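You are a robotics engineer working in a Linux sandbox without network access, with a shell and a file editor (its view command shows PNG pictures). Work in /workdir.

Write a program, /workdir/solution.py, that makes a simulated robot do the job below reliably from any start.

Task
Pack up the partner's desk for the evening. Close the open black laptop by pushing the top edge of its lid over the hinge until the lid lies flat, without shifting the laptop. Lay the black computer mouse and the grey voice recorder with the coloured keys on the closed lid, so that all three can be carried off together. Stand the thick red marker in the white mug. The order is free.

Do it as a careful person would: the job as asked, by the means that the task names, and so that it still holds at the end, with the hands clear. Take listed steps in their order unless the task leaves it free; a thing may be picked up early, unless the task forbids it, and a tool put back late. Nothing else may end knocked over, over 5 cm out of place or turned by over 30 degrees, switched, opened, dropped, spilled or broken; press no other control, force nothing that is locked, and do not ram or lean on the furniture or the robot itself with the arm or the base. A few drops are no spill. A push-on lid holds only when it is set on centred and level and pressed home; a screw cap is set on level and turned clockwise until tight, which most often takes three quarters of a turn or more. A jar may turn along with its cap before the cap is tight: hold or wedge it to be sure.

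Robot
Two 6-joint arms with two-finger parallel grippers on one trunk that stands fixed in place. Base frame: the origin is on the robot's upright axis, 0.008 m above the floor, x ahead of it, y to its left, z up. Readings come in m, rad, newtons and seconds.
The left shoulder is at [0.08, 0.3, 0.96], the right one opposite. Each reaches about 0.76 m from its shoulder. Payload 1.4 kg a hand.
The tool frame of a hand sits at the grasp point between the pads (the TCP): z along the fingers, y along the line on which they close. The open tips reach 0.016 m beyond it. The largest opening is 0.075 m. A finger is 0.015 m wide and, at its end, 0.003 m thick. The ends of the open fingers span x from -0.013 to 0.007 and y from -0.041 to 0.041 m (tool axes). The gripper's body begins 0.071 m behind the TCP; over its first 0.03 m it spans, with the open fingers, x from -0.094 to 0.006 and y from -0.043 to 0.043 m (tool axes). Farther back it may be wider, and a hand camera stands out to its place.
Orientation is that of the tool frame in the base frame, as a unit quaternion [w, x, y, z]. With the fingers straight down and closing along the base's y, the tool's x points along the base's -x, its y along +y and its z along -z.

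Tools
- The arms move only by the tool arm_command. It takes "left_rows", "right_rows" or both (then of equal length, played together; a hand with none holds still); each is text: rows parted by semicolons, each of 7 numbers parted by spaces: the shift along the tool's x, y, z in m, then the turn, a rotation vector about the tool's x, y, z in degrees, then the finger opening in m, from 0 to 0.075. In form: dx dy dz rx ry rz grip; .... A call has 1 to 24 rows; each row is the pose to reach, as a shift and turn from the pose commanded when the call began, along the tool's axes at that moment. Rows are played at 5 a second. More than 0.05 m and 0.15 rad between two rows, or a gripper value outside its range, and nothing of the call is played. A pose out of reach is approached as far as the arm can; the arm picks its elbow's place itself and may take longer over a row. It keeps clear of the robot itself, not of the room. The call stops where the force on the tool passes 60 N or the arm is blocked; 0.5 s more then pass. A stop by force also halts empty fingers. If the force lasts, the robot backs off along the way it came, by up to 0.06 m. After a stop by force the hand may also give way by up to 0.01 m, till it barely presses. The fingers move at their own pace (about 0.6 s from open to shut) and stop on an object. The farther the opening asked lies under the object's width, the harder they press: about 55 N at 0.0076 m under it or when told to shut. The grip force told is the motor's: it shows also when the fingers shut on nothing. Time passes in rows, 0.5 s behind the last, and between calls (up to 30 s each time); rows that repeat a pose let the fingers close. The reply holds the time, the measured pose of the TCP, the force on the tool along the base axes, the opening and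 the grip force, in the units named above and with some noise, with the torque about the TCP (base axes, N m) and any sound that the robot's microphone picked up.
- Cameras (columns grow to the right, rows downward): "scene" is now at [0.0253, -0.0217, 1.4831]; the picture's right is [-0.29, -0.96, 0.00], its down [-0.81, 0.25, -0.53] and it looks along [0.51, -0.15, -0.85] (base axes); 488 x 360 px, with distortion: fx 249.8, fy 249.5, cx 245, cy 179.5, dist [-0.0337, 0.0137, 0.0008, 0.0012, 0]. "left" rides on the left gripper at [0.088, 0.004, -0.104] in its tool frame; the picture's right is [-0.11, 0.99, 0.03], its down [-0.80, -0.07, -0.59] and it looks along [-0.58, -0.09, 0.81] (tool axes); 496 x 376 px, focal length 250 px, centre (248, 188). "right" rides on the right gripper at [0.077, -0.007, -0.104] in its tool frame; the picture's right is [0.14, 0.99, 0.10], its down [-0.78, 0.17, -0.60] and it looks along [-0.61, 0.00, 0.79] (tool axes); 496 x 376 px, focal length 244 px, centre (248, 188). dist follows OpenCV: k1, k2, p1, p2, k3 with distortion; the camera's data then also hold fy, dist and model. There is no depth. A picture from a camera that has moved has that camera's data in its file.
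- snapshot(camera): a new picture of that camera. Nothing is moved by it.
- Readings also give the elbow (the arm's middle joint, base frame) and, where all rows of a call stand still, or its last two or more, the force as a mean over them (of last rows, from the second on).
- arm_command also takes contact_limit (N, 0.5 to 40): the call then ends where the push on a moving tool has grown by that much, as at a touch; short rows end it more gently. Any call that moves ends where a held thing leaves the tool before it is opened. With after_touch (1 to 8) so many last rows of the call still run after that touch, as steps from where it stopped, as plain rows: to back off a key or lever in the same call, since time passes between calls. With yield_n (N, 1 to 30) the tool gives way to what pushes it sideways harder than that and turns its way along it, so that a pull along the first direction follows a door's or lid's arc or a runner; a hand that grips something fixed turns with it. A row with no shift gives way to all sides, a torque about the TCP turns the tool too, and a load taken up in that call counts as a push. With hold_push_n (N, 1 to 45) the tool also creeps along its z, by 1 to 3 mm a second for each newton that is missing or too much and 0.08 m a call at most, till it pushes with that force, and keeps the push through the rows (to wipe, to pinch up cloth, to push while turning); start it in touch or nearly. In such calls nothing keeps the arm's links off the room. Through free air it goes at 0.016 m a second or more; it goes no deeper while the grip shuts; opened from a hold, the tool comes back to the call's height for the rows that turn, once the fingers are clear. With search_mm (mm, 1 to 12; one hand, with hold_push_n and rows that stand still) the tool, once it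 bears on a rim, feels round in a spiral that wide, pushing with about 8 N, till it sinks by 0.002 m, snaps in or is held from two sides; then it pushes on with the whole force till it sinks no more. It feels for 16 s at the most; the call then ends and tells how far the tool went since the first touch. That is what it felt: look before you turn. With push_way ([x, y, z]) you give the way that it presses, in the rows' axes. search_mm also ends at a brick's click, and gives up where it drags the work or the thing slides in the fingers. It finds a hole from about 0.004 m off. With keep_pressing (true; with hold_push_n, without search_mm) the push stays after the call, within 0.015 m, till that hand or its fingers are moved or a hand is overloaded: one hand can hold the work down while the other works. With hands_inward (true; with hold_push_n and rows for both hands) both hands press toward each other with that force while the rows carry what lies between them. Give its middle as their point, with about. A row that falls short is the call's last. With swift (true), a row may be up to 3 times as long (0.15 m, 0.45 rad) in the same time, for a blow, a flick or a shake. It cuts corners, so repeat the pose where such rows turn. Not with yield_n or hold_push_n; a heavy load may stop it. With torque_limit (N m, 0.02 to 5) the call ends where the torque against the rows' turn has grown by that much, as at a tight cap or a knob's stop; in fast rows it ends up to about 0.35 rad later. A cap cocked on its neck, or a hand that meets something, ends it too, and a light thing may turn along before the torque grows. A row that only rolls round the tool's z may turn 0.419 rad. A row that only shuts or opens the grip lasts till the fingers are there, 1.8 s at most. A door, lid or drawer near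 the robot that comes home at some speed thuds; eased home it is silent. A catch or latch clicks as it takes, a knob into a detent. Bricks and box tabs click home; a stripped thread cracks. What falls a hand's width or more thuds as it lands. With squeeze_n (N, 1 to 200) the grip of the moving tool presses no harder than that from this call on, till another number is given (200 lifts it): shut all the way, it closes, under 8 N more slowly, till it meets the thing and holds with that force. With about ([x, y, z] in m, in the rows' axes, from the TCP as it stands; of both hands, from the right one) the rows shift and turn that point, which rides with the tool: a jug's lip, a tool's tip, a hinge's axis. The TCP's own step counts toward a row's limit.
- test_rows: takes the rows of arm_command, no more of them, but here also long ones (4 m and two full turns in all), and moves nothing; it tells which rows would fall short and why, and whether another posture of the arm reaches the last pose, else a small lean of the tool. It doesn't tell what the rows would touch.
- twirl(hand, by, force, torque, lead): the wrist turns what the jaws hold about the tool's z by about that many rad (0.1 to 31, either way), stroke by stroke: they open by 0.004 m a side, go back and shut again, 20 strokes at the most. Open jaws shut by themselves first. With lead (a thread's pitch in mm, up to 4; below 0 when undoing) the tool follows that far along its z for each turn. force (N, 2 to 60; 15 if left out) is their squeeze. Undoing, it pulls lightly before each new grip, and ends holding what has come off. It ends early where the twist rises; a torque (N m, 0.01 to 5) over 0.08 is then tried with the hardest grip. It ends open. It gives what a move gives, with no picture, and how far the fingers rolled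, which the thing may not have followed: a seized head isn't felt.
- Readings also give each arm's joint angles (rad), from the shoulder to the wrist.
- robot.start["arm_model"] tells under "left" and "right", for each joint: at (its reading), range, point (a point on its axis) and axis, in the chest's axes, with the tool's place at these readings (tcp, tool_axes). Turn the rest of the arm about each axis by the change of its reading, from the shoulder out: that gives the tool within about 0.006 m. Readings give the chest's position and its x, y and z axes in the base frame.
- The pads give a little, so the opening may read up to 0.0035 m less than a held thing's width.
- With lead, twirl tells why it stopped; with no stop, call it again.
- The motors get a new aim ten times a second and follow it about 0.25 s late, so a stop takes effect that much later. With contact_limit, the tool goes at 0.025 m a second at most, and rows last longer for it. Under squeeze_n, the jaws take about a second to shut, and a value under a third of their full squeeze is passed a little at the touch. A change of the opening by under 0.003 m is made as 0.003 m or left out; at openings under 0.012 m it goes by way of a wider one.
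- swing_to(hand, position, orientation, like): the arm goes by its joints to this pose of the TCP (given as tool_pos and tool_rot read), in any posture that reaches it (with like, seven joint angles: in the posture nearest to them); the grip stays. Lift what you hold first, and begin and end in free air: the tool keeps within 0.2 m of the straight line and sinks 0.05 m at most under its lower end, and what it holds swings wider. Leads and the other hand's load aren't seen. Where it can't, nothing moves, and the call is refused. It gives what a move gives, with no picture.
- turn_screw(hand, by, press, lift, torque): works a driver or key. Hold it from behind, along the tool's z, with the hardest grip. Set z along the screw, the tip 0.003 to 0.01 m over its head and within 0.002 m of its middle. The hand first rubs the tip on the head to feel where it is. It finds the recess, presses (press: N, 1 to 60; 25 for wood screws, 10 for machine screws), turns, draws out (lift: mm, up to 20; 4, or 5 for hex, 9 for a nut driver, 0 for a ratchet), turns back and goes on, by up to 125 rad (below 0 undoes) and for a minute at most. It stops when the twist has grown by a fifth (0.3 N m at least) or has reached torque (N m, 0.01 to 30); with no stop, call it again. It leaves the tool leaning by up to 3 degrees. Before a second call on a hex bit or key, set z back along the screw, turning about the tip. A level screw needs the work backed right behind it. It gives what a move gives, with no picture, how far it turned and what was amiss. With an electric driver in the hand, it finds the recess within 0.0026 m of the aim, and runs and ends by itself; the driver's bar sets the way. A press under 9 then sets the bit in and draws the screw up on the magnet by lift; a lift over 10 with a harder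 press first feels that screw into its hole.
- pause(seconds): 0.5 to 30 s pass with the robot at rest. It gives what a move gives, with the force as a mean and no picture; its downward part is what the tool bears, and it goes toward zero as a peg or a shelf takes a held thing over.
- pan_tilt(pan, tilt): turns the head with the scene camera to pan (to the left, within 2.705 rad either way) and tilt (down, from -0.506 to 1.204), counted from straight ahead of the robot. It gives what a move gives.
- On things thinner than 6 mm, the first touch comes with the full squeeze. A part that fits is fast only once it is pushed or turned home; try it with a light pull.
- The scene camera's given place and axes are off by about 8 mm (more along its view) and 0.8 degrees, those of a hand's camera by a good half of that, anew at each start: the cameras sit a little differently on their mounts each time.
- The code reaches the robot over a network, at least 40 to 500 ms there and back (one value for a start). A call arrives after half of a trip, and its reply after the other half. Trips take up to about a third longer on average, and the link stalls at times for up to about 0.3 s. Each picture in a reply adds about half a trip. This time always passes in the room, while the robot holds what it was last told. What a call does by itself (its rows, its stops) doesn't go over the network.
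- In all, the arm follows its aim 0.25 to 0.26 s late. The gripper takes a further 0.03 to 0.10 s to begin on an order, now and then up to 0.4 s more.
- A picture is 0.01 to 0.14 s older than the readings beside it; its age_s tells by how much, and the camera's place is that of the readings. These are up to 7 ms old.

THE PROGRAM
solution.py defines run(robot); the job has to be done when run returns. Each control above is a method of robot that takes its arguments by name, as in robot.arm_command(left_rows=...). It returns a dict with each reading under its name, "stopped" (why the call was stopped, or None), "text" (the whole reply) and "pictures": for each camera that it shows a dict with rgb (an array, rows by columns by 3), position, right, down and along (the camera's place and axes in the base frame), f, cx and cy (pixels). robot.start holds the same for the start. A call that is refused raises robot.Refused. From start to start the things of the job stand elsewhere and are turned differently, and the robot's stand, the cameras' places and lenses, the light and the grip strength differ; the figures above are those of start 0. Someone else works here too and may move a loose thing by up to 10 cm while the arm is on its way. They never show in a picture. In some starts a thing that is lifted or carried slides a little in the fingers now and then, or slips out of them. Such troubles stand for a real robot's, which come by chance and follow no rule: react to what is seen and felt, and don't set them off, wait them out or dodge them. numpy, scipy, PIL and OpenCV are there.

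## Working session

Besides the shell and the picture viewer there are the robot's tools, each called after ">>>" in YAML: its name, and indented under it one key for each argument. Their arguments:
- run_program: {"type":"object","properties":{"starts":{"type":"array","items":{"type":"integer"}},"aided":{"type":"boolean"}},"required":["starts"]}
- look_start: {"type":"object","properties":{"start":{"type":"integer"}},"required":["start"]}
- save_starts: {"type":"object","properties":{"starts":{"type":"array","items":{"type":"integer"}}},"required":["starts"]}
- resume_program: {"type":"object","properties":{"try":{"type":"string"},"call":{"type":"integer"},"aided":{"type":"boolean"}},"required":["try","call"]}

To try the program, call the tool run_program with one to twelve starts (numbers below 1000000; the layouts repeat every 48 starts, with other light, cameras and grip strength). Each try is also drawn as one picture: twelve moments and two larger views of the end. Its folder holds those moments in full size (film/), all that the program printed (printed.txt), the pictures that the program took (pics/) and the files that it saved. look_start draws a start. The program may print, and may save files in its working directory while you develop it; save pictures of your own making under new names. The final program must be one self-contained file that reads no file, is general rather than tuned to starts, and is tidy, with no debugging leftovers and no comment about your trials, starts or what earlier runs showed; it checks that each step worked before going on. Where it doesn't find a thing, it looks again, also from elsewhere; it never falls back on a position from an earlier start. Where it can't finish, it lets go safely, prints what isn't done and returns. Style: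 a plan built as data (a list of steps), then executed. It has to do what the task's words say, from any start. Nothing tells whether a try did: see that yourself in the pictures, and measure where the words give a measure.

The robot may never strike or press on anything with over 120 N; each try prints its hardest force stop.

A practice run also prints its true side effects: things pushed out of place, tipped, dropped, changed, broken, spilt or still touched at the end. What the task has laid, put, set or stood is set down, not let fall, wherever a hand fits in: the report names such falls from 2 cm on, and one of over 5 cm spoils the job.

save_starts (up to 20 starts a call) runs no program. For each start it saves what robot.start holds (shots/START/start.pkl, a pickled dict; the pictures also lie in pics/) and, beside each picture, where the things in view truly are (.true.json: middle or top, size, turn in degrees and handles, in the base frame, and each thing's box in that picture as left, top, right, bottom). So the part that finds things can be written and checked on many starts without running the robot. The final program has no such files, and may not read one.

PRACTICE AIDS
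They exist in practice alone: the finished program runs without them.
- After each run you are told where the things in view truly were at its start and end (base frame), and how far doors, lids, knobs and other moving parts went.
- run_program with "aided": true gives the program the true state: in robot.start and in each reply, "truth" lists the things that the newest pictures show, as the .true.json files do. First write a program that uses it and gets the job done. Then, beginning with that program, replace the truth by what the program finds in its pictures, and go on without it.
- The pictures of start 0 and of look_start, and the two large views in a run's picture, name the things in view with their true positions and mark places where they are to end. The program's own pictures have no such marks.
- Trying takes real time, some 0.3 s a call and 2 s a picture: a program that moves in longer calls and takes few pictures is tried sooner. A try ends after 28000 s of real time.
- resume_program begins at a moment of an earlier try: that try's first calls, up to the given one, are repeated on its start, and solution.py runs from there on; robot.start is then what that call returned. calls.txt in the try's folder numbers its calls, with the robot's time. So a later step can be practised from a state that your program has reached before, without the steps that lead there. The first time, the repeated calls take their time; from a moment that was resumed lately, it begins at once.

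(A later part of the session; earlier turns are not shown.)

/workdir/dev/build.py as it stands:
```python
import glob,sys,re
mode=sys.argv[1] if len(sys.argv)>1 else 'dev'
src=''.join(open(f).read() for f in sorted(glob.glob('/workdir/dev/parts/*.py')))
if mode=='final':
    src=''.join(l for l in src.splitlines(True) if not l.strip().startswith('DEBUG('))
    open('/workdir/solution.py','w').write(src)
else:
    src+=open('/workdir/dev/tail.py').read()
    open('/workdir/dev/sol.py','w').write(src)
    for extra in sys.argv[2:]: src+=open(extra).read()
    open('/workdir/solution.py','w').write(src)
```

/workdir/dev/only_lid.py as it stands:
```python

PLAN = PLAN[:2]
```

>>> run_program:
  starts: [67,115,163,19]
  aided: true

```text
start 67: the program ran to its end; ended at 62 s after 37 calls; force stops 0; side effects: none; picture: runs/044_start67/film.png
truly, at the start (base frame, m): partner laptop lid middle [0.498, -0.405, 0.887], turned to 103.9 degrees (shut 0.0, open 105.0); computer mouse middle [0.757, -0.02, 0.768], turned -4.0 degrees; partner laptop middle [0.642, -0.361, 0.756], turned 107.0 degrees; voice recorder middle [0.564, -0.034, 0.759], turned 70.0 degrees; marker middle [0.539, 0.241, 0.757], turned 68.0 degrees; mug middle [0.647, 0.152, 0.796], turned -17.0 degrees; voice recorder record key middle [0.567, -0.035, 0.772], slid to -0.0 (shut 0.0, open 0.002); voice recorder stop key middle [0.588, -0.043, 0.772], slid to -0.0 (shut 0.0, open 0.002); voice recorder play key middle [0.609, -0.05, 0.772], slid to -0.0 (shut 0.0, open 0.002)
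truly, at the end (base frame, m): partner laptop lid middle [0.498, -0.405, 0.887], turned to 103.9 degrees (shut 0.0, open 105.0); computer mouse middle [0.757, -0.02, 0.768], turned -4.0 degrees; partner laptop middle [0.642, -0.361, 0.756], turned 107.0 degrees; voice recorder middle [0.564, -0.034, 0.759], turned 70.0 degrees; marker middle [0.539, 0.241, 0.757], turned 68.0 degrees; mug middle [0.647, 0.152, 0.796], turned -17.0 degrees
truly, parts that move: partner laptop lid turns from 0 (shut) to 105 (open) degrees: 103.9 at the start, 103.9 to 103.9 on the way, 103.9 at the end; voice recorder record key slides from 0 (shut) to 2 (open) mm: -0 at the start, -0 to -0 on the way, -0 at the end; voice recorder stop key slides from 0 (shut) to 2 (open) mm: -0 at the start, -0 to -0 on the way, -0 at the end; voice recorder play key slides from 0 (shut) to 2 (open) mm: -0 at the start, -0 to -0 on the way, -0 at the end; partner laptop print key slides from 0 (shut) to 2 (open) mm: -0 at the start, -0 to -0 on the way, -0 at the end; partner laptop power key slides from 0 (shut) to 2 (open) mm: -0 at the start, -0 to -0 on the way, -0 at the end
The desk is packed up.

start 115: the program ran to its end; ended at 62 s after 36 calls; force stops 0; side effects: none; picture: runs/044_start115/film.png
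truly, at the start (base frame, m): partner laptop lid middle [0.498, -0.405, 0.887], turned to 103.9 degrees (shut 0.0, open 105.0); computer mouse middle [0.757, -0.02, 0.768], turned -4.0 degrees; partner laptop middle [0.642, -0.361, 0.756], turned 107.0 degrees; voice recorder middle [0.564, -0.034, 0.759], turned 70.0 degrees; marker middle [0.539, 0.241, 0.757], turned 68.0 degrees; mug middle [0.647, 0.152, 0.796], turned -17.0 degrees; voice recorder record key middle [0.567, -0.035, 0.772], slid to -0.0 (shut 0.0, open 0.002); voice recorder stop key middle [0.588, -0.043, 0.772], slid to -0.0 (shut 0.0, open 0.002); voice recorder play key middle [0.609, -0.05, 0.772], slid to -0.0 (shut 0.0, open 0.002)
truly, at the end (base frame, m): partner laptop lid middle [0.498, -0.405, 0.887], turned to 103.9 degrees (shut 0.0, open 105.0); computer mouse middle [0.757, -0.02, 0.768], turned -4.0 degrees; partner laptop middle [0.642, -0.361, 0.756], turned 107.0 degrees; voice recorder middle [0.564, -0.034, 0.759], turned 70.0 degrees; marker middle [0.539, 0.241, 0.757], turned 68.0 degrees; mug middle [0.647, 0.152, 0.796], turned -17.0 degrees
truly, parts that move: partner laptop lid turns from 0 (shut) to 105 (open) degrees: 103.9 at the start, 103.9 to 103.9 on the way, 103.9 at the end; voice recorder record key slides from 0 (shut) to 2 (open) mm: -0 at the start, -0 to -0 on the way, -0 at the end; voice recorder stop key slides from 0 (shut) to 2 (open) mm: -0 at the start, -0 to -0 on the way, -0 at the end; voice recorder play key slides from 0 (shut) to 2 (open) mm: -0 at the start, -0 to -0 on the way, -0 at the end; partner laptop print key slides from 0 (shut) to 2 (open) mm: -0 at the start, -0 to -0 on the way, -0 at the end; partner laptop power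 key slides from 0 (shut) to 2 (open) mm: -0 at the start, -0 to -0 on the way, -0 at the end
The desk is packed up.

start 163: the program ran to its end; ended at 72 s after 34 calls; force stops 0; side effects: none; picture: runs/044_start163/film.png
truly, at the start (base frame, m): partner laptop lid middle [0.498, -0.405, 0.887], turned to 103.9 degrees (shut 0.0, open 105.0); computer mouse middle [0.757, -0.02, 0.768], turned -4.0 degrees; partner laptop middle [0.642, -0.361, 0.756], turned 107.0 degrees; voice recorder middle [0.564, -0.034, 0.759], turned 70.0 degrees; marker middle [0.539, 0.241, 0.757], turned 68.0 degrees; mug middle [0.647, 0.152, 0.796], turned -17.0 degrees; voice recorder record key middle [0.567, -0.035, 0.772], slid to -0.0 (shut 0.0, open 0.002); voice recorder stop key middle [0.588, -0.043, 0.772], slid to -0.0 (shut 0.0, open 0.002); voice recorder play key middle [0.609, -0.05, 0.772], slid to -0.0 (shut 0.0, open 0.002)
truly, at the end (base frame, m): partner laptop lid middle [0.498, -0.405, 0.887], turned to 103.9 degrees (shut 0.0, open 105.0); computer mouse middle [0.757, -0.02, 0.768], turned -4.0 degrees; partner laptop middle [0.642, -0.361, 0.756], turned 107.0 degrees; voice recorder middle [0.564, -0.034, 0.759], turned 70.0 degrees; marker middle [0.539, 0.241, 0.757], turned 68.0 degrees; mug middle [0.647, 0.152, 0.796], turned -17.0 degrees
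truly, parts that move: partner laptop lid turns from 0 (shut) to 105 (open) degrees: 103.9 at the start, 103.9 to 103.9 on the way, 103.9 at the end; voice recorder record key slides from 0 (shut) to 2 (open) mm: -0 at the start, -0 to -0 on the way, -0 at the end; voice recorder stop key slides from 0 (shut) to 2 (open) mm: -0 at the start, -0 to -0 on the way, -0 at the end; voice recorder play key slides from 0 (shut) to 2 (open) mm: -0 at the start, -0 to -0 on the way, -0 at the end; partner laptop print key slides from 0 (shut) to 2 (open) mm: -0 at the start, -0 to -0 on the way, -0 at the end; partner laptop power key slides from 0 (shut) to 2 (open) mm: -0 at the start, -0 to -0 on the way, -0 at the end
The desk is packed up.

start 19: the program ran to its end; ended at 59 s after 34 calls; force stops 0; side effects: none; picture: runs/044_start19/film.png
truly, at the start (base frame, m): partner laptop lid middle [0.498, -0.405, 0.887], turned to 103.9 degrees (shut 0.0, open 105.0); computer mouse middle [0.757, -0.02, 0.768], turned -4.0 degrees; partner laptop middle [0.642, -0.361, 0.756], turned 107.0 degrees; voice recorder middle [0.564, -0.034, 0.759], turned 70.0 degrees; marker middle [0.539, 0.241, 0.757], turned 68.0 degrees; mug middle [0.647, 0.152, 0.796], turned -17.0 degrees; voice recorder record key middle [0.567, -0.035, 0.772], slid to -0.0 (shut 0.0, open 0.002); voice recorder stop key middle [0.588, -0.043, 0.772], slid to -0.0 (shut 0.0, open 0.002); voice recorder play key middle [0.609, -0.05, 0.772], slid to -0.0 (shut 0.0, open 0.002)
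truly, at the end (base frame, m): partner laptop lid middle [0.498, -0.405, 0.887], turned to 103.9 degrees (shut 0.0, open 105.0); computer mouse middle [0.757, -0.02, 0.768], turned -4.0 degrees; partner laptop middle [0.642, -0.361, 0.756], turned 107.0 degrees; voice recorder middle [0.564, -0.034, 0.759], turned 70.0 degrees; marker middle [0.539, 0.241, 0.757], turned 68.0 degrees; mug middle [0.647, 0.152, 0.796], turned -17.0 degrees
truly, parts that move: partner laptop lid turns from 0 (shut) to 105 (open) degrees: 103.9 at the start, 103.9 to 103.9 on the way, 103.9 at the end; voice recorder record key slides from 0 (shut) to 2 (open) mm: -0 at the start, -0 to -0 on the way, -0 at the end; voice recorder stop key slides from 0 (shut) to 2 (open) mm: -0 at the start, -0 to -0 on the way, -0 at the end; voice recorder play key slides from 0 (shut) to 2 (open) mm: -0 at the start, -0 to -0 on the way, -0 at the end; partner laptop print key slides from 0 (shut) to 2 (open) mm: -0 at the start, -0 to -0 on the way, -0 at the end; partner laptop power key slides from 0 (shut) to 2 (open) mm: -0 at the start, -0 to -0 on the way, -0 at the end
The desk is packed up.
```

```bash
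cd /workdir/dev; printf '\nPLAN = PLAN[:3]\n' > only_lid.py; python3 build.py dev only_lid.py
```

```text
(no output)
```

>>> run_program:
  starts: [67,115,163,19]
  aided: true

```text
start 67: the program ran to its end; ended at 176 s after 162 calls; force stops 0; side effects: none; picture: runs/045_start67/film.png
truly, at the start (base frame, m): partner laptop lid middle [0.498, -0.405, 0.887], turned to 103.9 degrees (shut 0.0, open 105.0); computer mouse middle [0.757, -0.02, 0.768], turned -4.0 degrees; partner laptop middle [0.642, -0.361, 0.756], turned 107.0 degrees; voice recorder middle [0.564, -0.034, 0.759], turned 70.0 degrees; marker middle [0.539, 0.241, 0.757], turned 68.0 degrees; mug middle [0.647, 0.152, 0.796], turned -17.0 degrees; voice recorder record key middle [0.567, -0.035, 0.772], slid to -0.0 (shut 0.0, open 0.002); voice recorder stop key middle [0.588, -0.043, 0.772], slid to -0.0 (shut 0.0, open 0.002); voice recorder play key middle [0.609, -0.05, 0.772], slid to -0.0 (shut 0.0, open 0.002)
truly, at the end (base frame, m): partner laptop lid middle [0.643, -0.36, 0.77], turned to -0.0 degrees (shut 0.0, open 105.0); computer mouse middle [0.757, -0.02, 0.768], turned -4.0 degrees; partner laptop middle [0.642, -0.361, 0.756], turned 107.0 degrees; voice recorder middle [0.564, -0.034, 0.759], turned 70.0 degrees; marker middle [0.539, 0.241, 0.757], turned 68.0 degrees; mug middle [0.647, 0.152, 0.796], turned -17.0 degrees
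truly, parts that move: partner laptop lid turns from 0 (shut) to 105 (open) degrees: 103.9 at the start, -0 to 103.9 on the way, -0 at the end; voice recorder record key slides from 0 (shut) to 2 (open) mm: -0 at the start, -0 to -0 on the way, -0 at the end; voice recorder stop key slides from 0 (shut) to 2 (open) mm: -0 at the start, -0 to -0 on the way, -0 at the end; voice recorder play key slides from 0 (shut) to 2 (open) mm: -0 at the start, -0 to -0 on the way, -0 at the end; partner laptop print key slides from 0 (shut) to 2 (open) mm: -0 at the start, -0 to -0 on the way, -0 at the end; partner laptop power key slides from 0 (shut) to 2 (open) mm: -0 at the start, -0 to -0 on the way, -0 at the end
The desk is packed up.

start 115: the program ran to its end; ended at 216 s after 195 calls; force stops 0; side effects: partner laptop was pushed out of place; picture: runs/045_start115/film.png
truly, at the start (base frame, m): partner laptop lid middle [0.498, -0.405, 0.887], turned to 103.9 degrees (shut 0.0, open 105.0); computer mouse middle [0.757, -0.02, 0.768], turned -4.0 degrees; partner laptop middle [0.642, -0.361, 0.756], turned 107.0 degrees; voice recorder middle [0.564, -0.034, 0.759], turned 70.0 degrees; marker middle [0.539, 0.241, 0.757], turned 68.0 degrees; mug middle [0.647, 0.152, 0.796], turned -17.0 degrees; voice recorder record key middle [0.567, -0.035, 0.772], slid to -0.0 (shut 0.0, open 0.002); voice recorder stop key middle [0.588, -0.043, 0.772], slid to -0.0 (shut 0.0, open 0.002); voice recorder play key middle [0.609, -0.05, 0.772], slid to -0.0 (shut 0.0, open 0.002)
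truly, at the end (base frame, m): partner laptop lid middle [0.667, -0.337, 0.88], turned to 65.6 degrees (shut 0.0, open 105.0); computer mouse middle [0.757, -0.02, 0.768], turned -4.0 degrees; partner laptop middle [0.738, -0.344, 0.756], turned 85.0 degrees; voice recorder middle [0.564, -0.034, 0.759], turned 70.0 degrees; marker middle [0.539, 0.241, 0.757], turned 68.0 degrees; mug middle [0.647, 0.152, 0.796], turned -17.0 degrees
truly, parts that move: partner laptop lid turns from 0 (shut) to 105 (open) degrees: 103.9 at the start, 65.6 to 103.9 on the way, 65.6 at the end; voice recorder record key slides from 0 (shut) to 2 (open) mm: -0 at the start, -0 to -0 on the way, -0 at the end; voice recorder stop key slides from 0 (shut) to 2 (open) mm: -0 at the start, -0 to -0 on the way, -0 at the end; voice recorder play key slides from 0 (shut) to 2 (open) mm: -0 at the start, -0 to -0 on the way, -0 at the end; partner laptop print key slides from 0 (shut) to 2 (open) mm: -0 at the start, -0 to 0.5 on the way, -0 at the end; partner laptop power key slides from 0 (shut) to 2 (open) mm: -0 at the start, -0 to -0 on the way, -0 at the end
Setback: the fingers slipped off the lid
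Setback: the lid's top edge is out of reach
Setback: the lid's top edge is out of reach
Setback: the lid's top edge is out of reach
Setback: the lid's top edge is out of reach
Setback: the lid's top edge is out of reach
Setback: the lid's top edge is out of reach
Setback: the lid's top edge is out of reach
Setback: the lid's top edge is out of reach
Setback: the lid's top edge is out of reach
Setback: the lid's top edge is out of reach
Not done: shut the laptop

start 163: the program ran to its end; ended at 300 s after 207 calls; force stops 0; side effects: none; picture: runs/045_start163/film.png
truly, at the start (base frame, m): partner laptop lid middle [0.498, -0.405, 0.887], turned to 103.9 degrees (shut 0.0, open 105.0); computer mouse middle [0.757, -0.02, 0.768], turned -4.0 degrees; partner laptop middle [0.642, -0.361, 0.756], turned 107.0 degrees; voice recorder middle [0.564, -0.034, 0.759], turned 70.0 degrees; marker middle [0.539, 0.241, 0.757], turned 68.0 degrees; mug middle [0.647, 0.152, 0.796], turned -17.0 degrees; voice recorder record key middle [0.567, -0.035, 0.772], slid to -0.0 (shut 0.0, open 0.002); voice recorder stop key middle [0.588, -0.043, 0.772], slid to -0.0 (shut 0.0, open 0.002); voice recorder play key middle [0.609, -0.05, 0.772], slid to -0.0 (shut 0.0, open 0.002)
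truly, at the end (base frame, m): partner laptop lid middle [0.643, -0.36, 0.77], turned to -0.0 degrees (shut 0.0, open 105.0); computer mouse middle [0.757, -0.02, 0.768], turned -4.0 degrees; partner laptop middle [0.642, -0.36, 0.756], turned 107.0 degrees; voice recorder middle [0.564, -0.034, 0.759], turned 70.0 degrees; marker middle [0.539, 0.241, 0.757], turned 68.0 degrees; mug middle [0.647, 0.152, 0.796], turned -17.0 degrees
truly, parts that move: partner laptop lid turns from 0 (shut) to 105 (open) degrees: 103.9 at the start, -0 to 104 on the way, -0 at the end; voice recorder record key slides from 0 (shut) to 2 (open) mm: -0 at the start, -0 to -0 on the way, -0 at the end; voice recorder stop key slides from 0 (shut) to 2 (open) mm: -0 at the start, -0 to -0 on the way, -0 at the end; voice recorder play key slides from 0 (shut) to 2 (open) mm: -0 at the start, -0 to -0 on the way, -0 at the end; partner laptop print key slides from 0 (shut) to 2 (open) mm: -0 at the start, -0 to -0 on the way, -0 at the end; partner laptop power key slides from 0 (shut) to 2 (open) mm: -0 at the start, -0 to -0 on the way, -0 at the end
The desk is packed up.

start 19: the program ran to its end; ended at 160 s after 141 calls; force stops 0; side effects: none; picture: runs/045_start19/film.png
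truly, at the start (base frame, m): partner laptop lid middle [0.498, -0.405, 0.887], turned to 103.9 degrees (shut 0.0, open 105.0); computer mouse middle [0.757, -0.02, 0.768], turned -4.0 degrees; partner laptop middle [0.642, -0.361, 0.756], turned 107.0 degrees; voice recorder middle [0.564, -0.034, 0.759], turned 70.0 degrees; marker middle [0.539, 0.241, 0.757], turned 68.0 degrees; mug middle [0.647, 0.152, 0.796], turned -17.0 degrees; voice recorder record key middle [0.567, -0.035, 0.772], slid to -0.0 (shut 0.0, open 0.002); voice recorder stop key middle [0.588, -0.043, 0.772], slid to -0.0 (shut 0.0, open 0.002); voice recorder play key middle [0.609, -0.05, 0.772], slid to -0.0 (shut 0.0, open 0.002)
truly, at the end (base frame, m): partner laptop lid middle [0.643, -0.36, 0.77], turned to -0.0 degrees (shut 0.0, open 105.0); computer mouse middle [0.757, -0.02, 0.768], turned -4.0 degrees; partner laptop middle [0.642, -0.361, 0.756], turned 107.0 degrees; voice recorder middle [0.564, -0.034, 0.759], turned 70.0 degrees; marker middle [0.539, 0.241, 0.757], turned 68.0 degrees; mug middle [0.647, 0.152, 0.796], turned -17.0 degrees
truly, parts that move: partner laptop lid turns from 0 (shut) to 105 (open) degrees: 103.9 at the start, -0 to 104 on the way, -0 at the end; voice recorder record key slides from 0 (shut) to 2 (open) mm: -0 at the start, -0 to -0 on the way, -0 at the end; voice recorder stop key slides from 0 (shut) to 2 (open) mm: -0 at the start, -0 to -0 on the way, -0 at the end; voice recorder play key slides from 0 (shut) to 2 (open) mm: -0 at the start, -0 to -0 on the way, -0 at the end; partner laptop print key slides from 0 (shut) to 2 (open) mm: -0 at the start, -0 to -0 on the way, -0 at the end; partner laptop power key slides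 from 0 (shut) to 2 (open) mm: -0 at the start, -0 to -0 on the way, -0 at the end
The desk is packed up.
```

```bash
cd /workdir; for d in runs/045*; do echo $d; grep -e '# plan' -e survey -e Setback $d/debug.txt | cut -c1-60 | head -9; done
```

```text
runs/045_start115
  # survey L(7,-14,2|1 a105.0/103.9) rec(10,-6,2|-7) mug(11,
  # survey L(-1,-3,-1|1 a104.7/103.9) rec(1,-5,-1|7) mug(5,-
  # plan right 0.6513 [12.07 40.67  0.55]
Setback: the fingers slipped off the lid
  # survey L(1,0,-1|1 a68.5/67.3) rec(2,1,-1|-12) mug(5,-2,-
  # plan right 0.9223 None
  # survey L(1,-1,-1|2 a66.5/65.6) rec(3,2,-1|-10) mug(5,-2,
Setback: the lid's top edge is out of reach
  # survey L(1,0,-1|1 a66.6/65.6) rec(3,3,-1|-13) mug(5,-2,-
runs/045_start163
  # survey L(6,-6,2|1 a104.7/103.9) rec(10,-4,2|6) mug(17,1,
  # survey L(-2,-6,-1|1 a103.8/103.9) rec(2,-5,-1|7) mug(5,-
  # plan right 1.4209 [13.53 59.84  0.  ]
  # survey L(0,-6,-1|1 a65.4/65.4) rec(1,-6,-1|7) mug(7,-3,-
  # plan right 0.3085 [11.48 49.43  0.55]
  # survey L(0,-8,-1|0 a51.5/52.6) rec(4,0,-1|-4) mug(7,-2,-
  # plan right 0.4197 None
  # survey L(-1,-7,-1|0 a0.0/-0.0) rec(2,-4,-1|5) mug(7,-3,-
runs/045_start19
  # survey L(13,-7,2|1 a104.8/103.9) rec(16,3,2|-7) mug(20,1
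  # survey L(-2,-5,1|2 a104.2/103.9) rec(0,-5,1|6) mug(3,-3,
  # plan right 0.6372 [12.09 40.15  0.55]
  # survey L(2,-7,1|0 a41.1/42.9) rec(3,1,1|-1) mug(3,-3,1|-
  # plan right 0.2669 None
  # survey L(-2,-6,1|0 a0.0/-0.0) rec(0,-7,1|11) mug(3,-3,1|
runs/045_start67
  # survey L(-4,12,2|0 a103.8/103.9) rec(1,11,2|-0) mug(1,8,
  # survey L(-4,11,-1|0 a103.7/103.9) rec(2,14,-1|-1) mug(0,
  # plan right 0.6466 [12.3  43.69  0.55]
  # survey L(-4,10,-1|0 a39.5/45.9) rec(2,10,-1|-1) mug(0,7,
  # plan right 0.2538 None
  # survey L(-4,11,-1|1 a0.0/-0.0) rec(2,14,-1|0) mug(0,7,-1
```

```bash
cd /workdir; grep -v -e sink -e snap -e cand runs/045*115/debug.txt | cut -c1-110 | grep -A60 -m1 "STEP shut" | head -70
```

```text
  # STEP shut the laptop
  # plan right 0.6513 [12.07 40.67  0.55]
  #    held [ 2. -0.  8.] [ 0.4 -0.8 -9.6]
  # miss 0.0131
  #    held [-2. -2.  5.] [ -1.2  -1.4 -13.7]
  #    lid 101 [-1.  0.] [-1.  1. -1.] 1 103.9
  #    lid 101 [-6.  5.] [-7. -1. -7.] 2 103.9
  #    held [-5. -4.  5.] [ -4.6  -3.1 -13.3]
  #    lid 101 [-6.  5.] [-11.   0. -10.] 3 103.8
  #    held [-5. -5.  5.] [ -4.7  -2.9 -13.2]
  #    lid 101 [-7.  6.] [-14.   0. -12.] 4 103.8
  #    lid 101 [-8.  6.] [-15.   1. -13.] 5 103.6
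  #    held [-5. -4.  5.] [ -4.7  -3.  -13.3]
  #    lid 98 [-11.   7.] [-15.   2. -14.] 0 101.9
  #    lid 95 [-12.   7.] [-15.   3. -12.] 0 99.0
  #    held [-5. -4.  5.] [ -4.7  -3.  -13.3]
  #    lid 90 [-12.   7.] [-13.   2. -11.] 0 94.8
  #    lid 86 [-10.   7.] [-12.   1. -11.] 0 90.4
  #    held [-5. -4.  5.] [ -4.7  -3.  -13.3]
  #    lid 82 [-4.  6.] [-12.   1. -11.] 0 86.9
  #    lid 79 [-2.  6.] [-10.   1. -11.] 0 83.3
  #    lid 77 [-9.  9.] [ -8.   0. -11.] 0 81.9
  #    lid 77 [-8.  9.] [ -8.   0. -11.] 1 81.6
  #    lid 76 [-8.  9.] [-10.   1. -12.] 0 80.3
  #    lid 75 [-9. 10.] [ -8.   0. -11.] 0 79.4
  #    lid 74 [-11.  10.] [ -6.   0. -11.] 1 79.0
  #    lid 74 [-11.  11.] [ -7.   0. -13.] 2 78.5
  #    held [-5. -4.  5.] [ -4.7  -3.  -13.3]
  #    lid 73 [-14.  12.] [ -5.  -0. -15.] 0 77.9
  #    lid 73 [-19.  14.] [  2.  -0. -16.] 1 77.8
  #    lid 73 [-17.  13.] [ -4.  -1. -20.] 2 77.7
  #    held [-5. -4.  5.] [ -4.7  -3.  -13.3]
  #    lid 73 [-18.  13.] [ -3.  -1. -21.] 0 77.2
  #    lid 73 [-21.  14.] [  1.  -0. -22.] 0 76.3
  #    lid 73 [-18.  15.] [ -2.  -0. -20.] 0 75.6
  #    lid 70 [-29.  17.] [  4.  -0. -20.] 0 73.8
  #    lid 72 [-19.  15.] [ -0.  -1. -20.] 0 73.4
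  #    lid 57 [-36.  19.] [  3.  -1. -21.] 0 70.5
  #    lid 51 [-20.  16.] [  2.  -1. -17.] 0 67.3
Setback: the fingers slipped off the lid
  #    red in mug 0.0
  # survey L(1,0,-1|1 a68.5/67.3) rec(2,1,-1|-12) mug(5,-2,-1|-3) mar(3,2,-1|1) mou(7,-3,-1|8)
  # STEP shut the laptop
  # plan right 0.9223 None
  # miss 0.0104
  #    lid 69 [27.  2.] [-1. -0. -1.] 1 67.3
  #    lid 69 [-12.   7.] [-0.  0. -3.] 0 67.2
  #    lid 67 [-28.  11.] [ 2.  1. -5.] 1 67.2
  #    lid 66 [-18.   2.] [-1. -0. -8.] 0 67.2
  #    lid 63 [-20.   7.] [ 1.  0. -8.] 0 67.1
  #    lid 62 [-19.   9.] [ 0.  0. -8.] 0 67.0
  #    lid 62 [-19.  10.] [ 0. -1. -8.] 0 66.9
  #    lid 62 [-18.  14.] [ 1. -1. -8.] 0 66.9
  #    lid 60 [-23.  15.] [ 1. -1. -9.] 0 66.8
  #    lid 61 [-17.  15.] [-0. -1. -7.] 0 66.8
  #    lid 43 [-26.  23.] [ 2. -1. -7.] 0 66.7
  #    lid 35 [-36.  21.] [ 4. -2. -6.] 0 66.5
  #    lid 31 [-42.  18.] [ 4. -2. -9.] 0 66.5
  #    lid 23 [-42.  21.] [ 4. -2. -8.] 0 66.4
  #    lid 22 [-48.  21.] [  7.  -3. -12.] 0 66.1
  #    lid 21 [-38.  20.] [  5.  -3. -14.] 1 66.0
```

View /workdir/runs/045_start115/film.png

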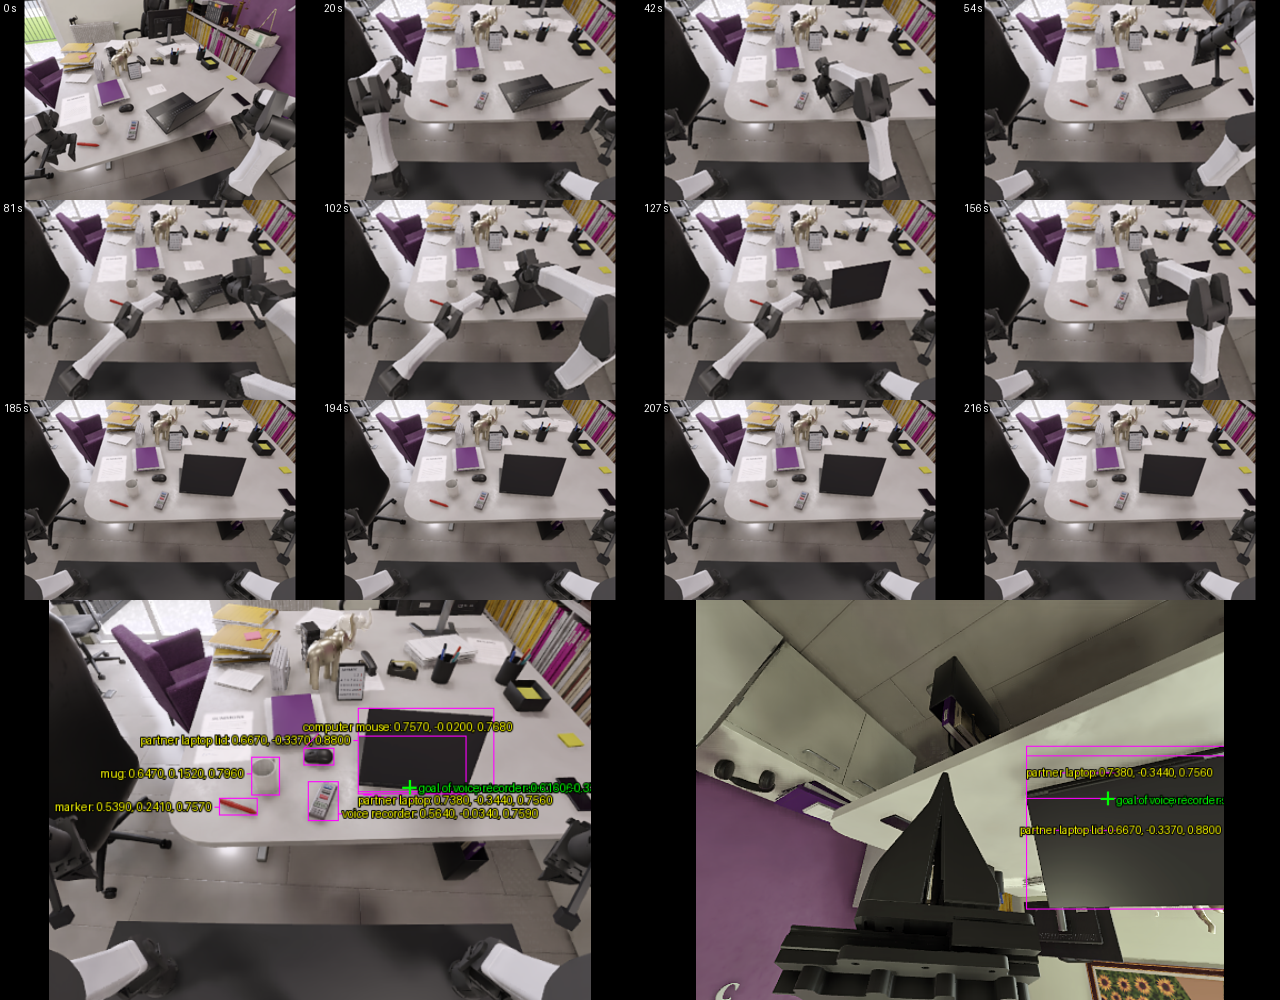

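```bash
cd /workdir/dev; cat parts/40_vision.py
```

```text
# ---------------------------------------------------------------- seeing


def ramp(value, low, high):
    return np.clip((value - low) / (high - low), 0, 1)


class View:
    """A picture with its camera, corrected by a shift and a turn; its colours are scaled so that the desk is white."""

    def __init__(self, picture, correction, desk, zoom):
        self.axes = turn(correction[3:]) @ [picture[name] for name in ("right", "down", "along")]
        self.origin = picture["position"] - correction[:3] @ self.axes
        self.focus = zoom * np.array([picture["f"], picture.get("fy", picture["f"])])
        self.centre = zoom * np.array([picture["cx"], picture["cy"]]) - 0.5
        self.distortion = picture.get("dist", np.zeros(5))
        rgb = cv2.resize(picture["rgb"].astype(np.float32), None, fx=zoom, fy=zoom)
        self.extent = np.array(rgb.shape[1::-1])
        desk_points = grid(np.arange(0.36, 0.9, 0.012), np.arange(-0.6, 0.6, 0.012), [desk])
        colours = self.sample(rgb, desk_points[self.shows(desk_points)])
        if len(colours) < 20:
            raise Setback("the desk is not in view")
        ranked = colours[np.argsort(colours.sum(axis=1))]
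        rgb /= np.maximum(np.median(ranked[len(ranked) // 2:], axis=0), 1)
        red, green, blue = np.moveaxis(rgb, -1, 0)
        self.light, self.tint = rgb.mean(axis=-1), np.ptp(rgb, axis=-1)
        self.colours = {"dark": ramp(rgb.max(axis=-1), 0.82, 0.32) * ramp(self.tint, 0.26, 0.13),
                        "red": ramp((red - np.maximum(green, blue)) / (red + 0.2), 0.08, 0.4),
                        "blue": ramp(np.minimum(blue - red, 4 * (green - red)) / (blue + 0.2), 0.06, 0.35),
                        "pale": np.zeros_like(self.light)}
        self.taken = np.zeros(self.light.shape, bool)
        self.contrasts = {}

    def project(self, points):
        local = (points - self.origin) @ self.axes.T
        flat = np.clip(local[..., :2] / np.maximum(local[..., 2:], 0.005), -3, 3)
        k1, k2, p1, p2, k3 = self.distortion
        square, skew = dot(flat, flat)[..., None], np.array([p2, p1])
        swell = 1 + square * (k1 + square * (k2 + square * k3)) + 2 * (flat @ skew)[..., None]
        return self.centre + self.focus * (flat * swell + square * skew)

    def shows(self, points):
        pixels = self.project(points)
        return ((pixels >= 0) & (pixels <= self.extent - 1)).all(axis=-1)

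    def sample(self, image, points):
        pixels = np.clip(np.rint(self.project(points)).astype(int), 0, self.extent - 1)
        return image[pixels[..., 1], pixels[..., 0]]

    def scale(self, point):
        """Pixels for each metre at the point."""
        return self.focus[0] / max(dot(point - self.origin, self.axes[2]), 0.05)

    def mask(self, parts, border=0):
        """The window of the picture that convex parts appear in, and their mask within it."""
        hulls = [cv2.convexHull(np.int32(16 * self.project(points)))[:, 0] for points in parts]
        corners = np.vstack(hulls) // 16
        low = np.clip(corners.min(axis=0) - border, 0, self.extent - 1)
        high = np.clip(corners.max(axis=0) + border + 2, low + 1, self.extent)
        mask = np.zeros((high - low)[::-1], np.float32)
        for hull in hulls:
            cv2.fillConvexPoly(mask, hull - 16 * low.astype(np.int32), 1.0, shift=4)
        return np.s_[low[1]:high[1], low[0]:high[0]], mask

    def contrast(self, colour, blur):
        if (colour, blur) not in self.contrasts:
            self.contrasts[colour, blur] = self.colours[colour] - cv2.GaussianBlur(self.colours[colour], (0, 0), blur)
        return self.contrasts[colour, blur]

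    def evidence(self, thing, blur):
        """For each patch of the thing, how much its colour stands out along its outline."""
        masks = {colour: self.mask(parts) for colour, parts in thing.patches().items()}
        return np.array([np.vdot(self.contrast(colour, blur)[window], mask) for colour, (window, mask) in masks.items()])

    def ideal(self, thing, blur):
        """The evidence that a perfect picture would give."""
        masks = [self.mask(parts, 3 * blur)[1] for parts in thing.patches().values()]
        ideals = np.array([np.vdot(mask - cv2.GaussianBlur(mask, (0, 0), blur), mask) for mask in masks])
        return np.maximum(ideals, 0.2 * ideals.max() + 1)

    def fit(self, guess, doubts, blurs, trust=0.003, starts=None):
        """Varies a guess along the rows of doubts until its outline fits; gives it and how well each patch does."""
        doubts = doubts[doubts.any(axis=1)]
        change = np.zeros(len(doubts))
        for blur in blurs:
            ideal = self.ideal(guess.varied(change @ doubts), blur)

            def misfit(trial):
                return trust * dot(trial, trial) - np.mean(self.evidence(guess.varied(trial @ doubts), blur) / ideal)

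            if starts is not None and blur == blurs[0]:
                change = min(starts[:, :len(doubts)], key=misfit)
            simplex = change + np.eye(len(doubts) + 1, len(doubts), -1) * blur / blurs[0]
            change = minimize(misfit, change, method="Nelder-Mead",
                              options={"initial_simplex": simplex, "xatol": 0.02, "fatol": np.inf, "maxfev": 250}).x
        thing = guess.varied(change @ doubts)
        return thing, self.evidence(thing, blur) / ideal

    def blank(self, solids):
        """Takes solids that are accounted for out of the search for other things."""
        window, mask = self.mask([solid.corners(0.005) for solid in solids])
        self.colours["dark"][window] *= 1 - mask
        self.taken[window] |= mask > 0
        self.contrasts = {}

    def blank_laptop(self, laptop):
        """Blanks the laptop; on its shut lid, what is uneven then counts as dark, and what is lighter as pale."""
        self.blank(laptop.solids())
        window, mask = self.mask([laptop.solids()[1].corners(-0.016 * (1 - UP))])
        if laptop.looks_shut and mask.any():
            light = self.light[window]
            edges = ndimage.gaussian_gradient_magnitude(np.log(light + 0.15), 2.0)
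            relief = ramp(edges / max(np.median(edges[mask > 0]), 0.002), 2.0, 4.0) * mask
            self.colours["dark"][window] += ndimage.minimum_filter(ndimage.maximum_filter(relief, 9), 15)
            ground = ndimage.grey_opening(light, round(0.075 * self.scale(laptop.foot))).clip(np.median(light[mask > 0]))
            self.colours["pale"][window] = ramp(light - ground, 0.08, 0.25) * mask
            self.contrasts = {}

    def best_fit(self, guesses, doubts, blurs):
        """Fits the likeliest of the guesses; gives it and how well its worst patch does."""
        guess = max(guesses, key=lambda guess: self.evidence(guess, blurs[0]).min())
        thing, qualities = self.fit(guess, np.diag(doubts), blurs)
        return thing, qualities.min()


CELL = 0.004
LEAST_QUALITY = {"dark": 0.17, "blue": 0.03, "red": 0.22, "pale": 0.25}


def desk_map(height):
    """A grid of points at a height, over all that lies ahead of the robot and near enough to be worked on."""
    return np.stack(np.broadcast_arrays(np.arange(0.24, 0.92, CELL)[:, None], np.arange(-0.7, 0.7, CELL), height), axis=-1)


def peaks(scores, points, least, count):
    tops = (scores == ndimage.maximum_filter(scores, 9)) & (scores > least)
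    return points[tops][np.argsort(-scores[tops])[:count]]


def fit_laptop(view, guesses, doubts, blurs, expected):
    """The best fit that the guesses lead to; as unlike lid angles can give a like outline, the expected one is favoured."""
    def likeness(fit):
        match = view.evidence(fit[0], 12)[0] / np.sqrt(view.ideal(fit[0], 12)[0])
        return match * (1 - 0.15 * abs(fit[0].angle - expected))

    return max((view.best_fit([guess], doubts, blurs) for guess in guesses), key=likeness, default=(None, 0.0))


def find_laptop(view, desk, known):
    """Fits the laptop's outline where it was last seen, or else wherever the picture is dark; None if it fits nowhere."""
    expected = known.angle if known else np.pi / 2
    guesses = [Laptop(np.r_[known.foot[:2], desk], known.yaw, angle)
               for angle in np.radians([0, 6, *range(15, 121, 15)]) if known]
    old, old_quality = fit_laptop(view, guesses, [0.01, 0.01, 0.0, 0.04, 0.1], [12, 4], expected)
    DEBUG('   cand laptop known', old_quality, old and old.angle / DEG)
    if old_quality > 0.45:
        return old
    points = desk_map(desk)
    dark = ndimage.gaussian_filter(view.sample(view.colours["dark"], points), 0.1 / CELL, mode="constant")
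    guesses = [Laptop(foot, yaw, angle) for foot in points[::10, ::10][dark[::10, ::10] > 0.25]
               for yaw, angle in grid(np.arange(18) * np.pi / 9, np.radians([60, 100] + [0, 30] * bool(known)))]
    guesses.sort(key=lambda guess: -view.evidence(guess, 24)[0])
    laptop, quality = fit_laptop(view, guesses[:6], [0.03, 0.03, 0.0, 0.2, 0.3], [24, 10, 4], expected)
    DEBUG('   cand laptop', quality)
    if quality > max(0.37 if known else 0.25, old_quality + 0.08):
        return replace(laptop, yaw=known.yaw + wrap(laptop.yaw - known.yaw, np.pi)) if known and laptop.looks_shut else laptop
    return old if old_quality > 0.2 else None


def remoteness(world, name, points):
    """A penalty for places far from where the thing was last known to be."""
    if name not in world.things:
        return 0.0
    return 0.1 * ramp(np.linalg.norm((points - world.things[name].foot)[..., :2], axis=-1), 0.05, 0.35)


def find_thing(view, world, name, looks=None):
    """Fits a thing round the blobs of its colour, on the desk or the shut lid; gives the best fit or None."""
    size, looks = np.array(SIZES[name]), looks or PATCHES[name]
    colour, patch = list(looks.items())[-1]
    middle = (patch.min(axis=0) + patch.max(axis=0)) / 2 * size
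    points = desk_map(world.desk + middle[2])
    on_laptop = world.laptop.margin(points) > 0
    points[on_laptop] += Laptop.SHUT_HEIGHT * UP
    blobs, spread = view.sample(view.colours[colour], points), np.ptp(patch * size, axis=0).max() / 4 / CELL
    blobs = ndimage.gaussian_filter(blobs, spread) - ndimage.gaussian_filter(blobs, 2 * spread)
    blur = max(round(0.6 * spread * CELL * view.scale(points.mean(axis=(0, 1)))), 5)
    best, best_quality = None, LEAST_QUALITY[colour]
    for spot in peaks(blobs * view.shows(points) * (world.laptop.looks_shut | ~on_laptop), points, 0.02, 8):
        guesses = [Thing(name, spot - frame(yaw) @ middle, yaw, size, looks) for yaw in np.arange(30) * np.pi / 15]
        thing, quality = view.best_fit(guesses, [0.012, 0.012, 0.0, 0.2, 0.1 * (name == "mouse")], [blur, 4, 3])
        ring = carry(CIRCLE * (thing.size / 2 + 0.025), thing.foot + thing.size * UP / 2, frame(thing.yaw))
        quality -= np.mean(view.sample(view.colours[colour], ring) ** 3) + max(abs(thing.size[0] / size[0] - 1) - 0.1, 0)
        quality *= view.shows(thing.patches()[colour][0]).all() * (1 - 5 * remoteness(world, name, thing.foot))
        DEBUG('   cand', name, round(quality, 2), np.round(thing.foot[:2], 2)) if quality > 0.5 * LEAST_QUALITY[colour] else None
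        if quality > best_quality:
            best, best_quality = thing, quality
    return best


def find_recorder(view, world, name):
    """The recorder by its keys, or else, as glare may bleach these, by its pale top on the shut lid."""
    by_keys, known = find_thing(view, world, name), world.things.get(name)
    if by_keys or not known:
        return by_keys
    by_body = find_thing(view, world, name, {"pale": BODY[BODY[:, 2] > 0.5]})
    return by_body and replace(by_body, yaw=known.yaw + wrap(by_body.yaw - known.yaw, np.pi))


def find_mug(view, world, name="mug"):
    """Finds the mug by its light rim round a smooth, shaded opening, and its handle as a line beside it."""
    size = np.array(SIZES[name])
    points = desk_map(world.desk + size[2])
    light = np.log(cv2.GaussianBlur(view.light, (0, 0), 1.0) + 0.05)

    def rim_score(middles):
        rim, wall, well = (middles[..., None, :] + CIRCLE * (size[0] / 2 - inset) for inset in (0.002, 0.009, 0.02))
        steps = np.tanh((view.sample(light, rim) - view.sample(light, wall)) / 0.09)
        shades = view.sample(light, well)
        plain = (shades > -1.0) & (np.abs(shades - np.roll(shades, 1, axis=-1)) < 0.09) & (view.sample(view.tint, well) < 0.15)
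        plain |= view.sample(view.colours["red"], well) > 0.1
        return steps.mean(axis=-1) * ramp(plain.mean(axis=-1), 0.2, 0.75) - 3 * remoteness(world, name, middles)

    spots = peaks(rim_score(points) * ~view.sample(view.taken, points), points, 0.15, 6)
    spots = spots[:, None] + grid(*[np.linspace(-CELL, CELL, 9)] * 2, [0.0])
    scores = rim_score(spots)
    DEBUG('   cand mug', np.round(np.sort(scores.max(axis=1, initial=0))[::-1][:2], 2))
    if scores.max(initial=0.0) < 0.62:
        return None
    foot = spots.reshape(-1, 3)[scores.argmax()] - size * UP
    yaws, bend = np.radians(np.arange(0, 360, 10)), np.linspace(-1.2, 1.2, 13)
    handle = np.column_stack([0.04 + 0.031 * np.cos(bend), 0 * bend, 0.05 + 0.031 * np.sin(bend)])
    edges = np.minimum(ndimage.gaussian_gradient_magnitude(light, 1.0), 0.03)
    clean = ndimage.maximum_filter(np.maximum(view.tint / 0.2, view.colours["dark"] / 0.8), 9) < 1
    marks = view.sample(cv2.GaussianBlur(edges, (0, 0), 2.0) * clean, carry(handle, foot, frame(yaws)))
    return Thing(name, foot, yaws[np.sqrt(marks).sum(axis=1).argmax()], size)


def find_marker(view, world, name):
    """The marker where it lies, or else, if there is red within the mug's rim, upright in the mug."""
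    mug = world.things.get("mug")
    if mug:
        opening = mug.foot + mug.size * UP + np.vstack([CIRCLE * radius for radius in np.linspace(0.005, 0.034, 8)])
        DEBUG('   red in mug', view.sample(view.colours["red"], opening).mean())
        if view.sample(view.colours["red"], opening).mean() > 0.02:
            return upright_marker(mug)
    return find_thing(view, world, name)


def find_bare(view, world):
    """Spots well inside the parts of the desk that hold nothing but the small things of the job."""
    points = desk_map(world.desk)
    plain = ((view.light > 0.6) & (ndimage.gaussian_gradient_magnitude(view.light, 2.5) < 0.009)
             & (cv2.GaussianBlur(view.tint, (0, 0), 2.5) < 0.12))
    labels = ndimage.label(ndimage.binary_erosion(view.sample(plain, points) & view.shows(points), iterations=2))[0]
    beside_any, beside_small = (clearance(points[..., None, :], 0.0, world.solids(*without)[1:]) < 0.04
                                for without in ((), ("laptop", "mug")))
    bare = np.isin(labels, labels[beside_any & (labels > 0)]) | beside_small
    room = CELL * ndimage.distance_transform_edt(ndimage.binary_closing(bare, iterations=4))
    return points[::6, ::6][room[::6, ::6] > 0.035]


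def find_tip(view, colour, root, tip, doubt):
    """Where, on its own level, the tip of a rod of that colour is seen; None if it is not near where it should be."""
    points = tip + doubt * grid(*[np.linspace(-1.2, 1.2, 101)] * 2, [0.0]).reshape(101, 101, 3)
    labels, count = ndimage.label(view.sample(view.colours[colour], points) > 0.42)
    if not count:
        return None
    points = points[labels == np.bincount(labels[labels > 0]).argmax()]
    to_root, to_tip = root - view.origin, tip - view.origin
    reach = points @ unit(to_tip - to_root * to_tip[2] / to_root[2])
    seen = points[reach > reach.max() - 0.009].mean(axis=0)
    return seen if np.linalg.norm(seen - tip) < doubt and len(points) > 100 else None


FINDERS = {"recorder": find_recorder, "mug": find_mug, "marker": find_marker, "mouse": find_thing}


class Eyes:
    """Finds the things with the head's camera and looks closer with those of the hands."""

    GLANCES = [(0.0, 0.95), (0.3, 0.8), (-0.3, 0.8)]

    def __init__(self, robot, world):
        self.robot, self.world, self.glance = robot, world, None
        self.sightings = {camera: [] for camera in robot.start["pictures"]}
        self.corrections = {camera: np.zeros(6) for camera in self.sightings}
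        self.head = None

    def look(self, camera, glance=GLANCES[0]):
        if camera == "scene" and glance != self.glance:
            self.robot.pan_tilt(pan=glance[0], tilt=glance[1])
            self.glance = glance
        picture = self.robot.snapshot(camera=camera)["pictures"][camera]
        return View(picture, self.corrections[camera], self.world.desk, 2 if camera == "scene" else 1)

    def survey(self):
        """Brings the world up to date; what is missed is looked for again with the head turned."""
        world = self.world
        world.unseen = {"laptop", *SIZES}
        for glance in self.GLANCES:
            view = self.look("scene", glance)
            laptop = find_laptop(view, world.desk, world.laptop)
            if not laptop:
                continue
            if "laptop" in world.unseen:
                world.laptop, self.head, first_view = laptop, view.origin, view
                world.unseen.remove("laptop")
            view.blank_laptop(laptop)
            for name, find in FINDERS.items():
                thing = find(view, world, name)
                if thing and name in world.unseen:
                    world.things[name] = thing
                    world.unseen.remove(name)
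                if name in world.things:
                    view.blank((thing or world.things[name]).solids()[:1])
            if not world.unseen:
                break
        if "laptop" in world.unseen:
            raise Setback("the laptop is not to be seen")
        world.bare = find_bare(first_view, world)
        DEBUG('survey', REPORT(world))

    def calibrate(self, camera, arm):
        """Corrects a camera's place on its mount so that it sees the arm's shut fingertips where they are read."""
        view, tip = self.look(camera), arm.pos + arm.rot @ TIP
        seen = find_tip(view, "dark", arm.pos - 0.004 * arm.rot[:, 0], tip, 0.042 if camera == "scene" else 0.014)
        DEBUG('tip', camera, arm.side, None if seen is None else np.round((seen - tip) * 1000, 1))
        if seen is None:
            return
        old = self.corrections[camera]
        self.sightings[camera].append([(view.axes @ (tip - view.origin) - old[:3]) @ turn(old[3:]),
                                       unit(view.axes @ (seen - view.origin))])
        places, rays = np.swapaxes(self.sightings[camera], 0, 1)
        doubts = np.array([0.006, 0.006, 0.01, 0.01, 0.01, 0.01])

        def misfit(change):
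            shift, swing = np.split(change * doubts, 2)
            return np.r_[(unit(places @ turn(swing).T + shift) - rays).ravel() / 0.004, change]

        self.corrections[camera] = doubts * least_squares(misfit, np.zeros(6)).x

    def inspect(self, arm, thing):
        """The thing where the arm has to go for it: as the hand's camera sees it, allowing for the arm's own errors."""
        view, steps = self.look(arm.side), np.linspace(-3, 3, 9)
        body = {"dark": BODY} if thing.name == "recorder" and not self.world.is_raised(thing) else {}
        thing = replace(thing, looks={**PATCHES[thing.name], **body})
        doubts = np.diag([0.0, 0.0, 0.0, 0.09, 0.04 * (thing.name == "mouse")])
        doubts[:3, :3] = np.linalg.cholesky(0.01 * np.linalg.inv(arm.stiffness) + np.diag(1 - UP) * 0.004 ** 2).T
        seen, qualities = view.fit(thing, doubts, [12, 7, 4], 0.008, grid(steps, steps, steps, [0.0], [0.0]))
        DEBUG('inspect', thing.name, np.round(qualities, 2), np.round((seen.foot - thing.foot) * 1000, 1), round((seen.yaw - thing.yaw) / DEG, 1), REPORT(World(things={thing.name: seen}, unseen=set())))
        DEBUG(NOTE(view, thing, seen))
        if qualities.sum() < 0.14 * np.sqrt(len(qualities)) or np.linalg.norm(seen.foot - thing.foot) > 0.04:
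            raise Setback(f"the {thing.name} is no longer where it was seen")
        return seen

    def search(self, arm, name):
        """Looks for a thing from a raised hand, whose view is lined up by the things that the head sees, too."""
        world, view = self.world, self.look(arm.side)
        fingers = [Solid(arm.pos + arm.rot @ [-0.003, 0.0, z], arm.rot, np.array([0.01, thickness + 0.004, 0.01]))
                   for z, _, thickness in FINGER]
        view.blank_laptop(world.laptop)
        view.blank(fingers)
        found = {other: find(view, world, other) for other, find in FINDERS.items()}
        shifts = [world.things[other].foot - thing.foot for other, thing in found.items()
                  if thing and other not in world.unseen]
        shifts = [shift * (1 - UP) for shift in shifts if np.linalg.norm(shift) < 0.06] or [np.zeros(3)]
        DEBUG('search', name, found[name] and REPORT(World(things={name: found[name]}, unseen=set())), np.round(np.array(shifts) * 1000).tolist())
        if found[name]:
            world.things[name] = replace(found[name], foot=found[name].foot + np.median(shifts, axis=0))
            world.unseen.remove(name)
```

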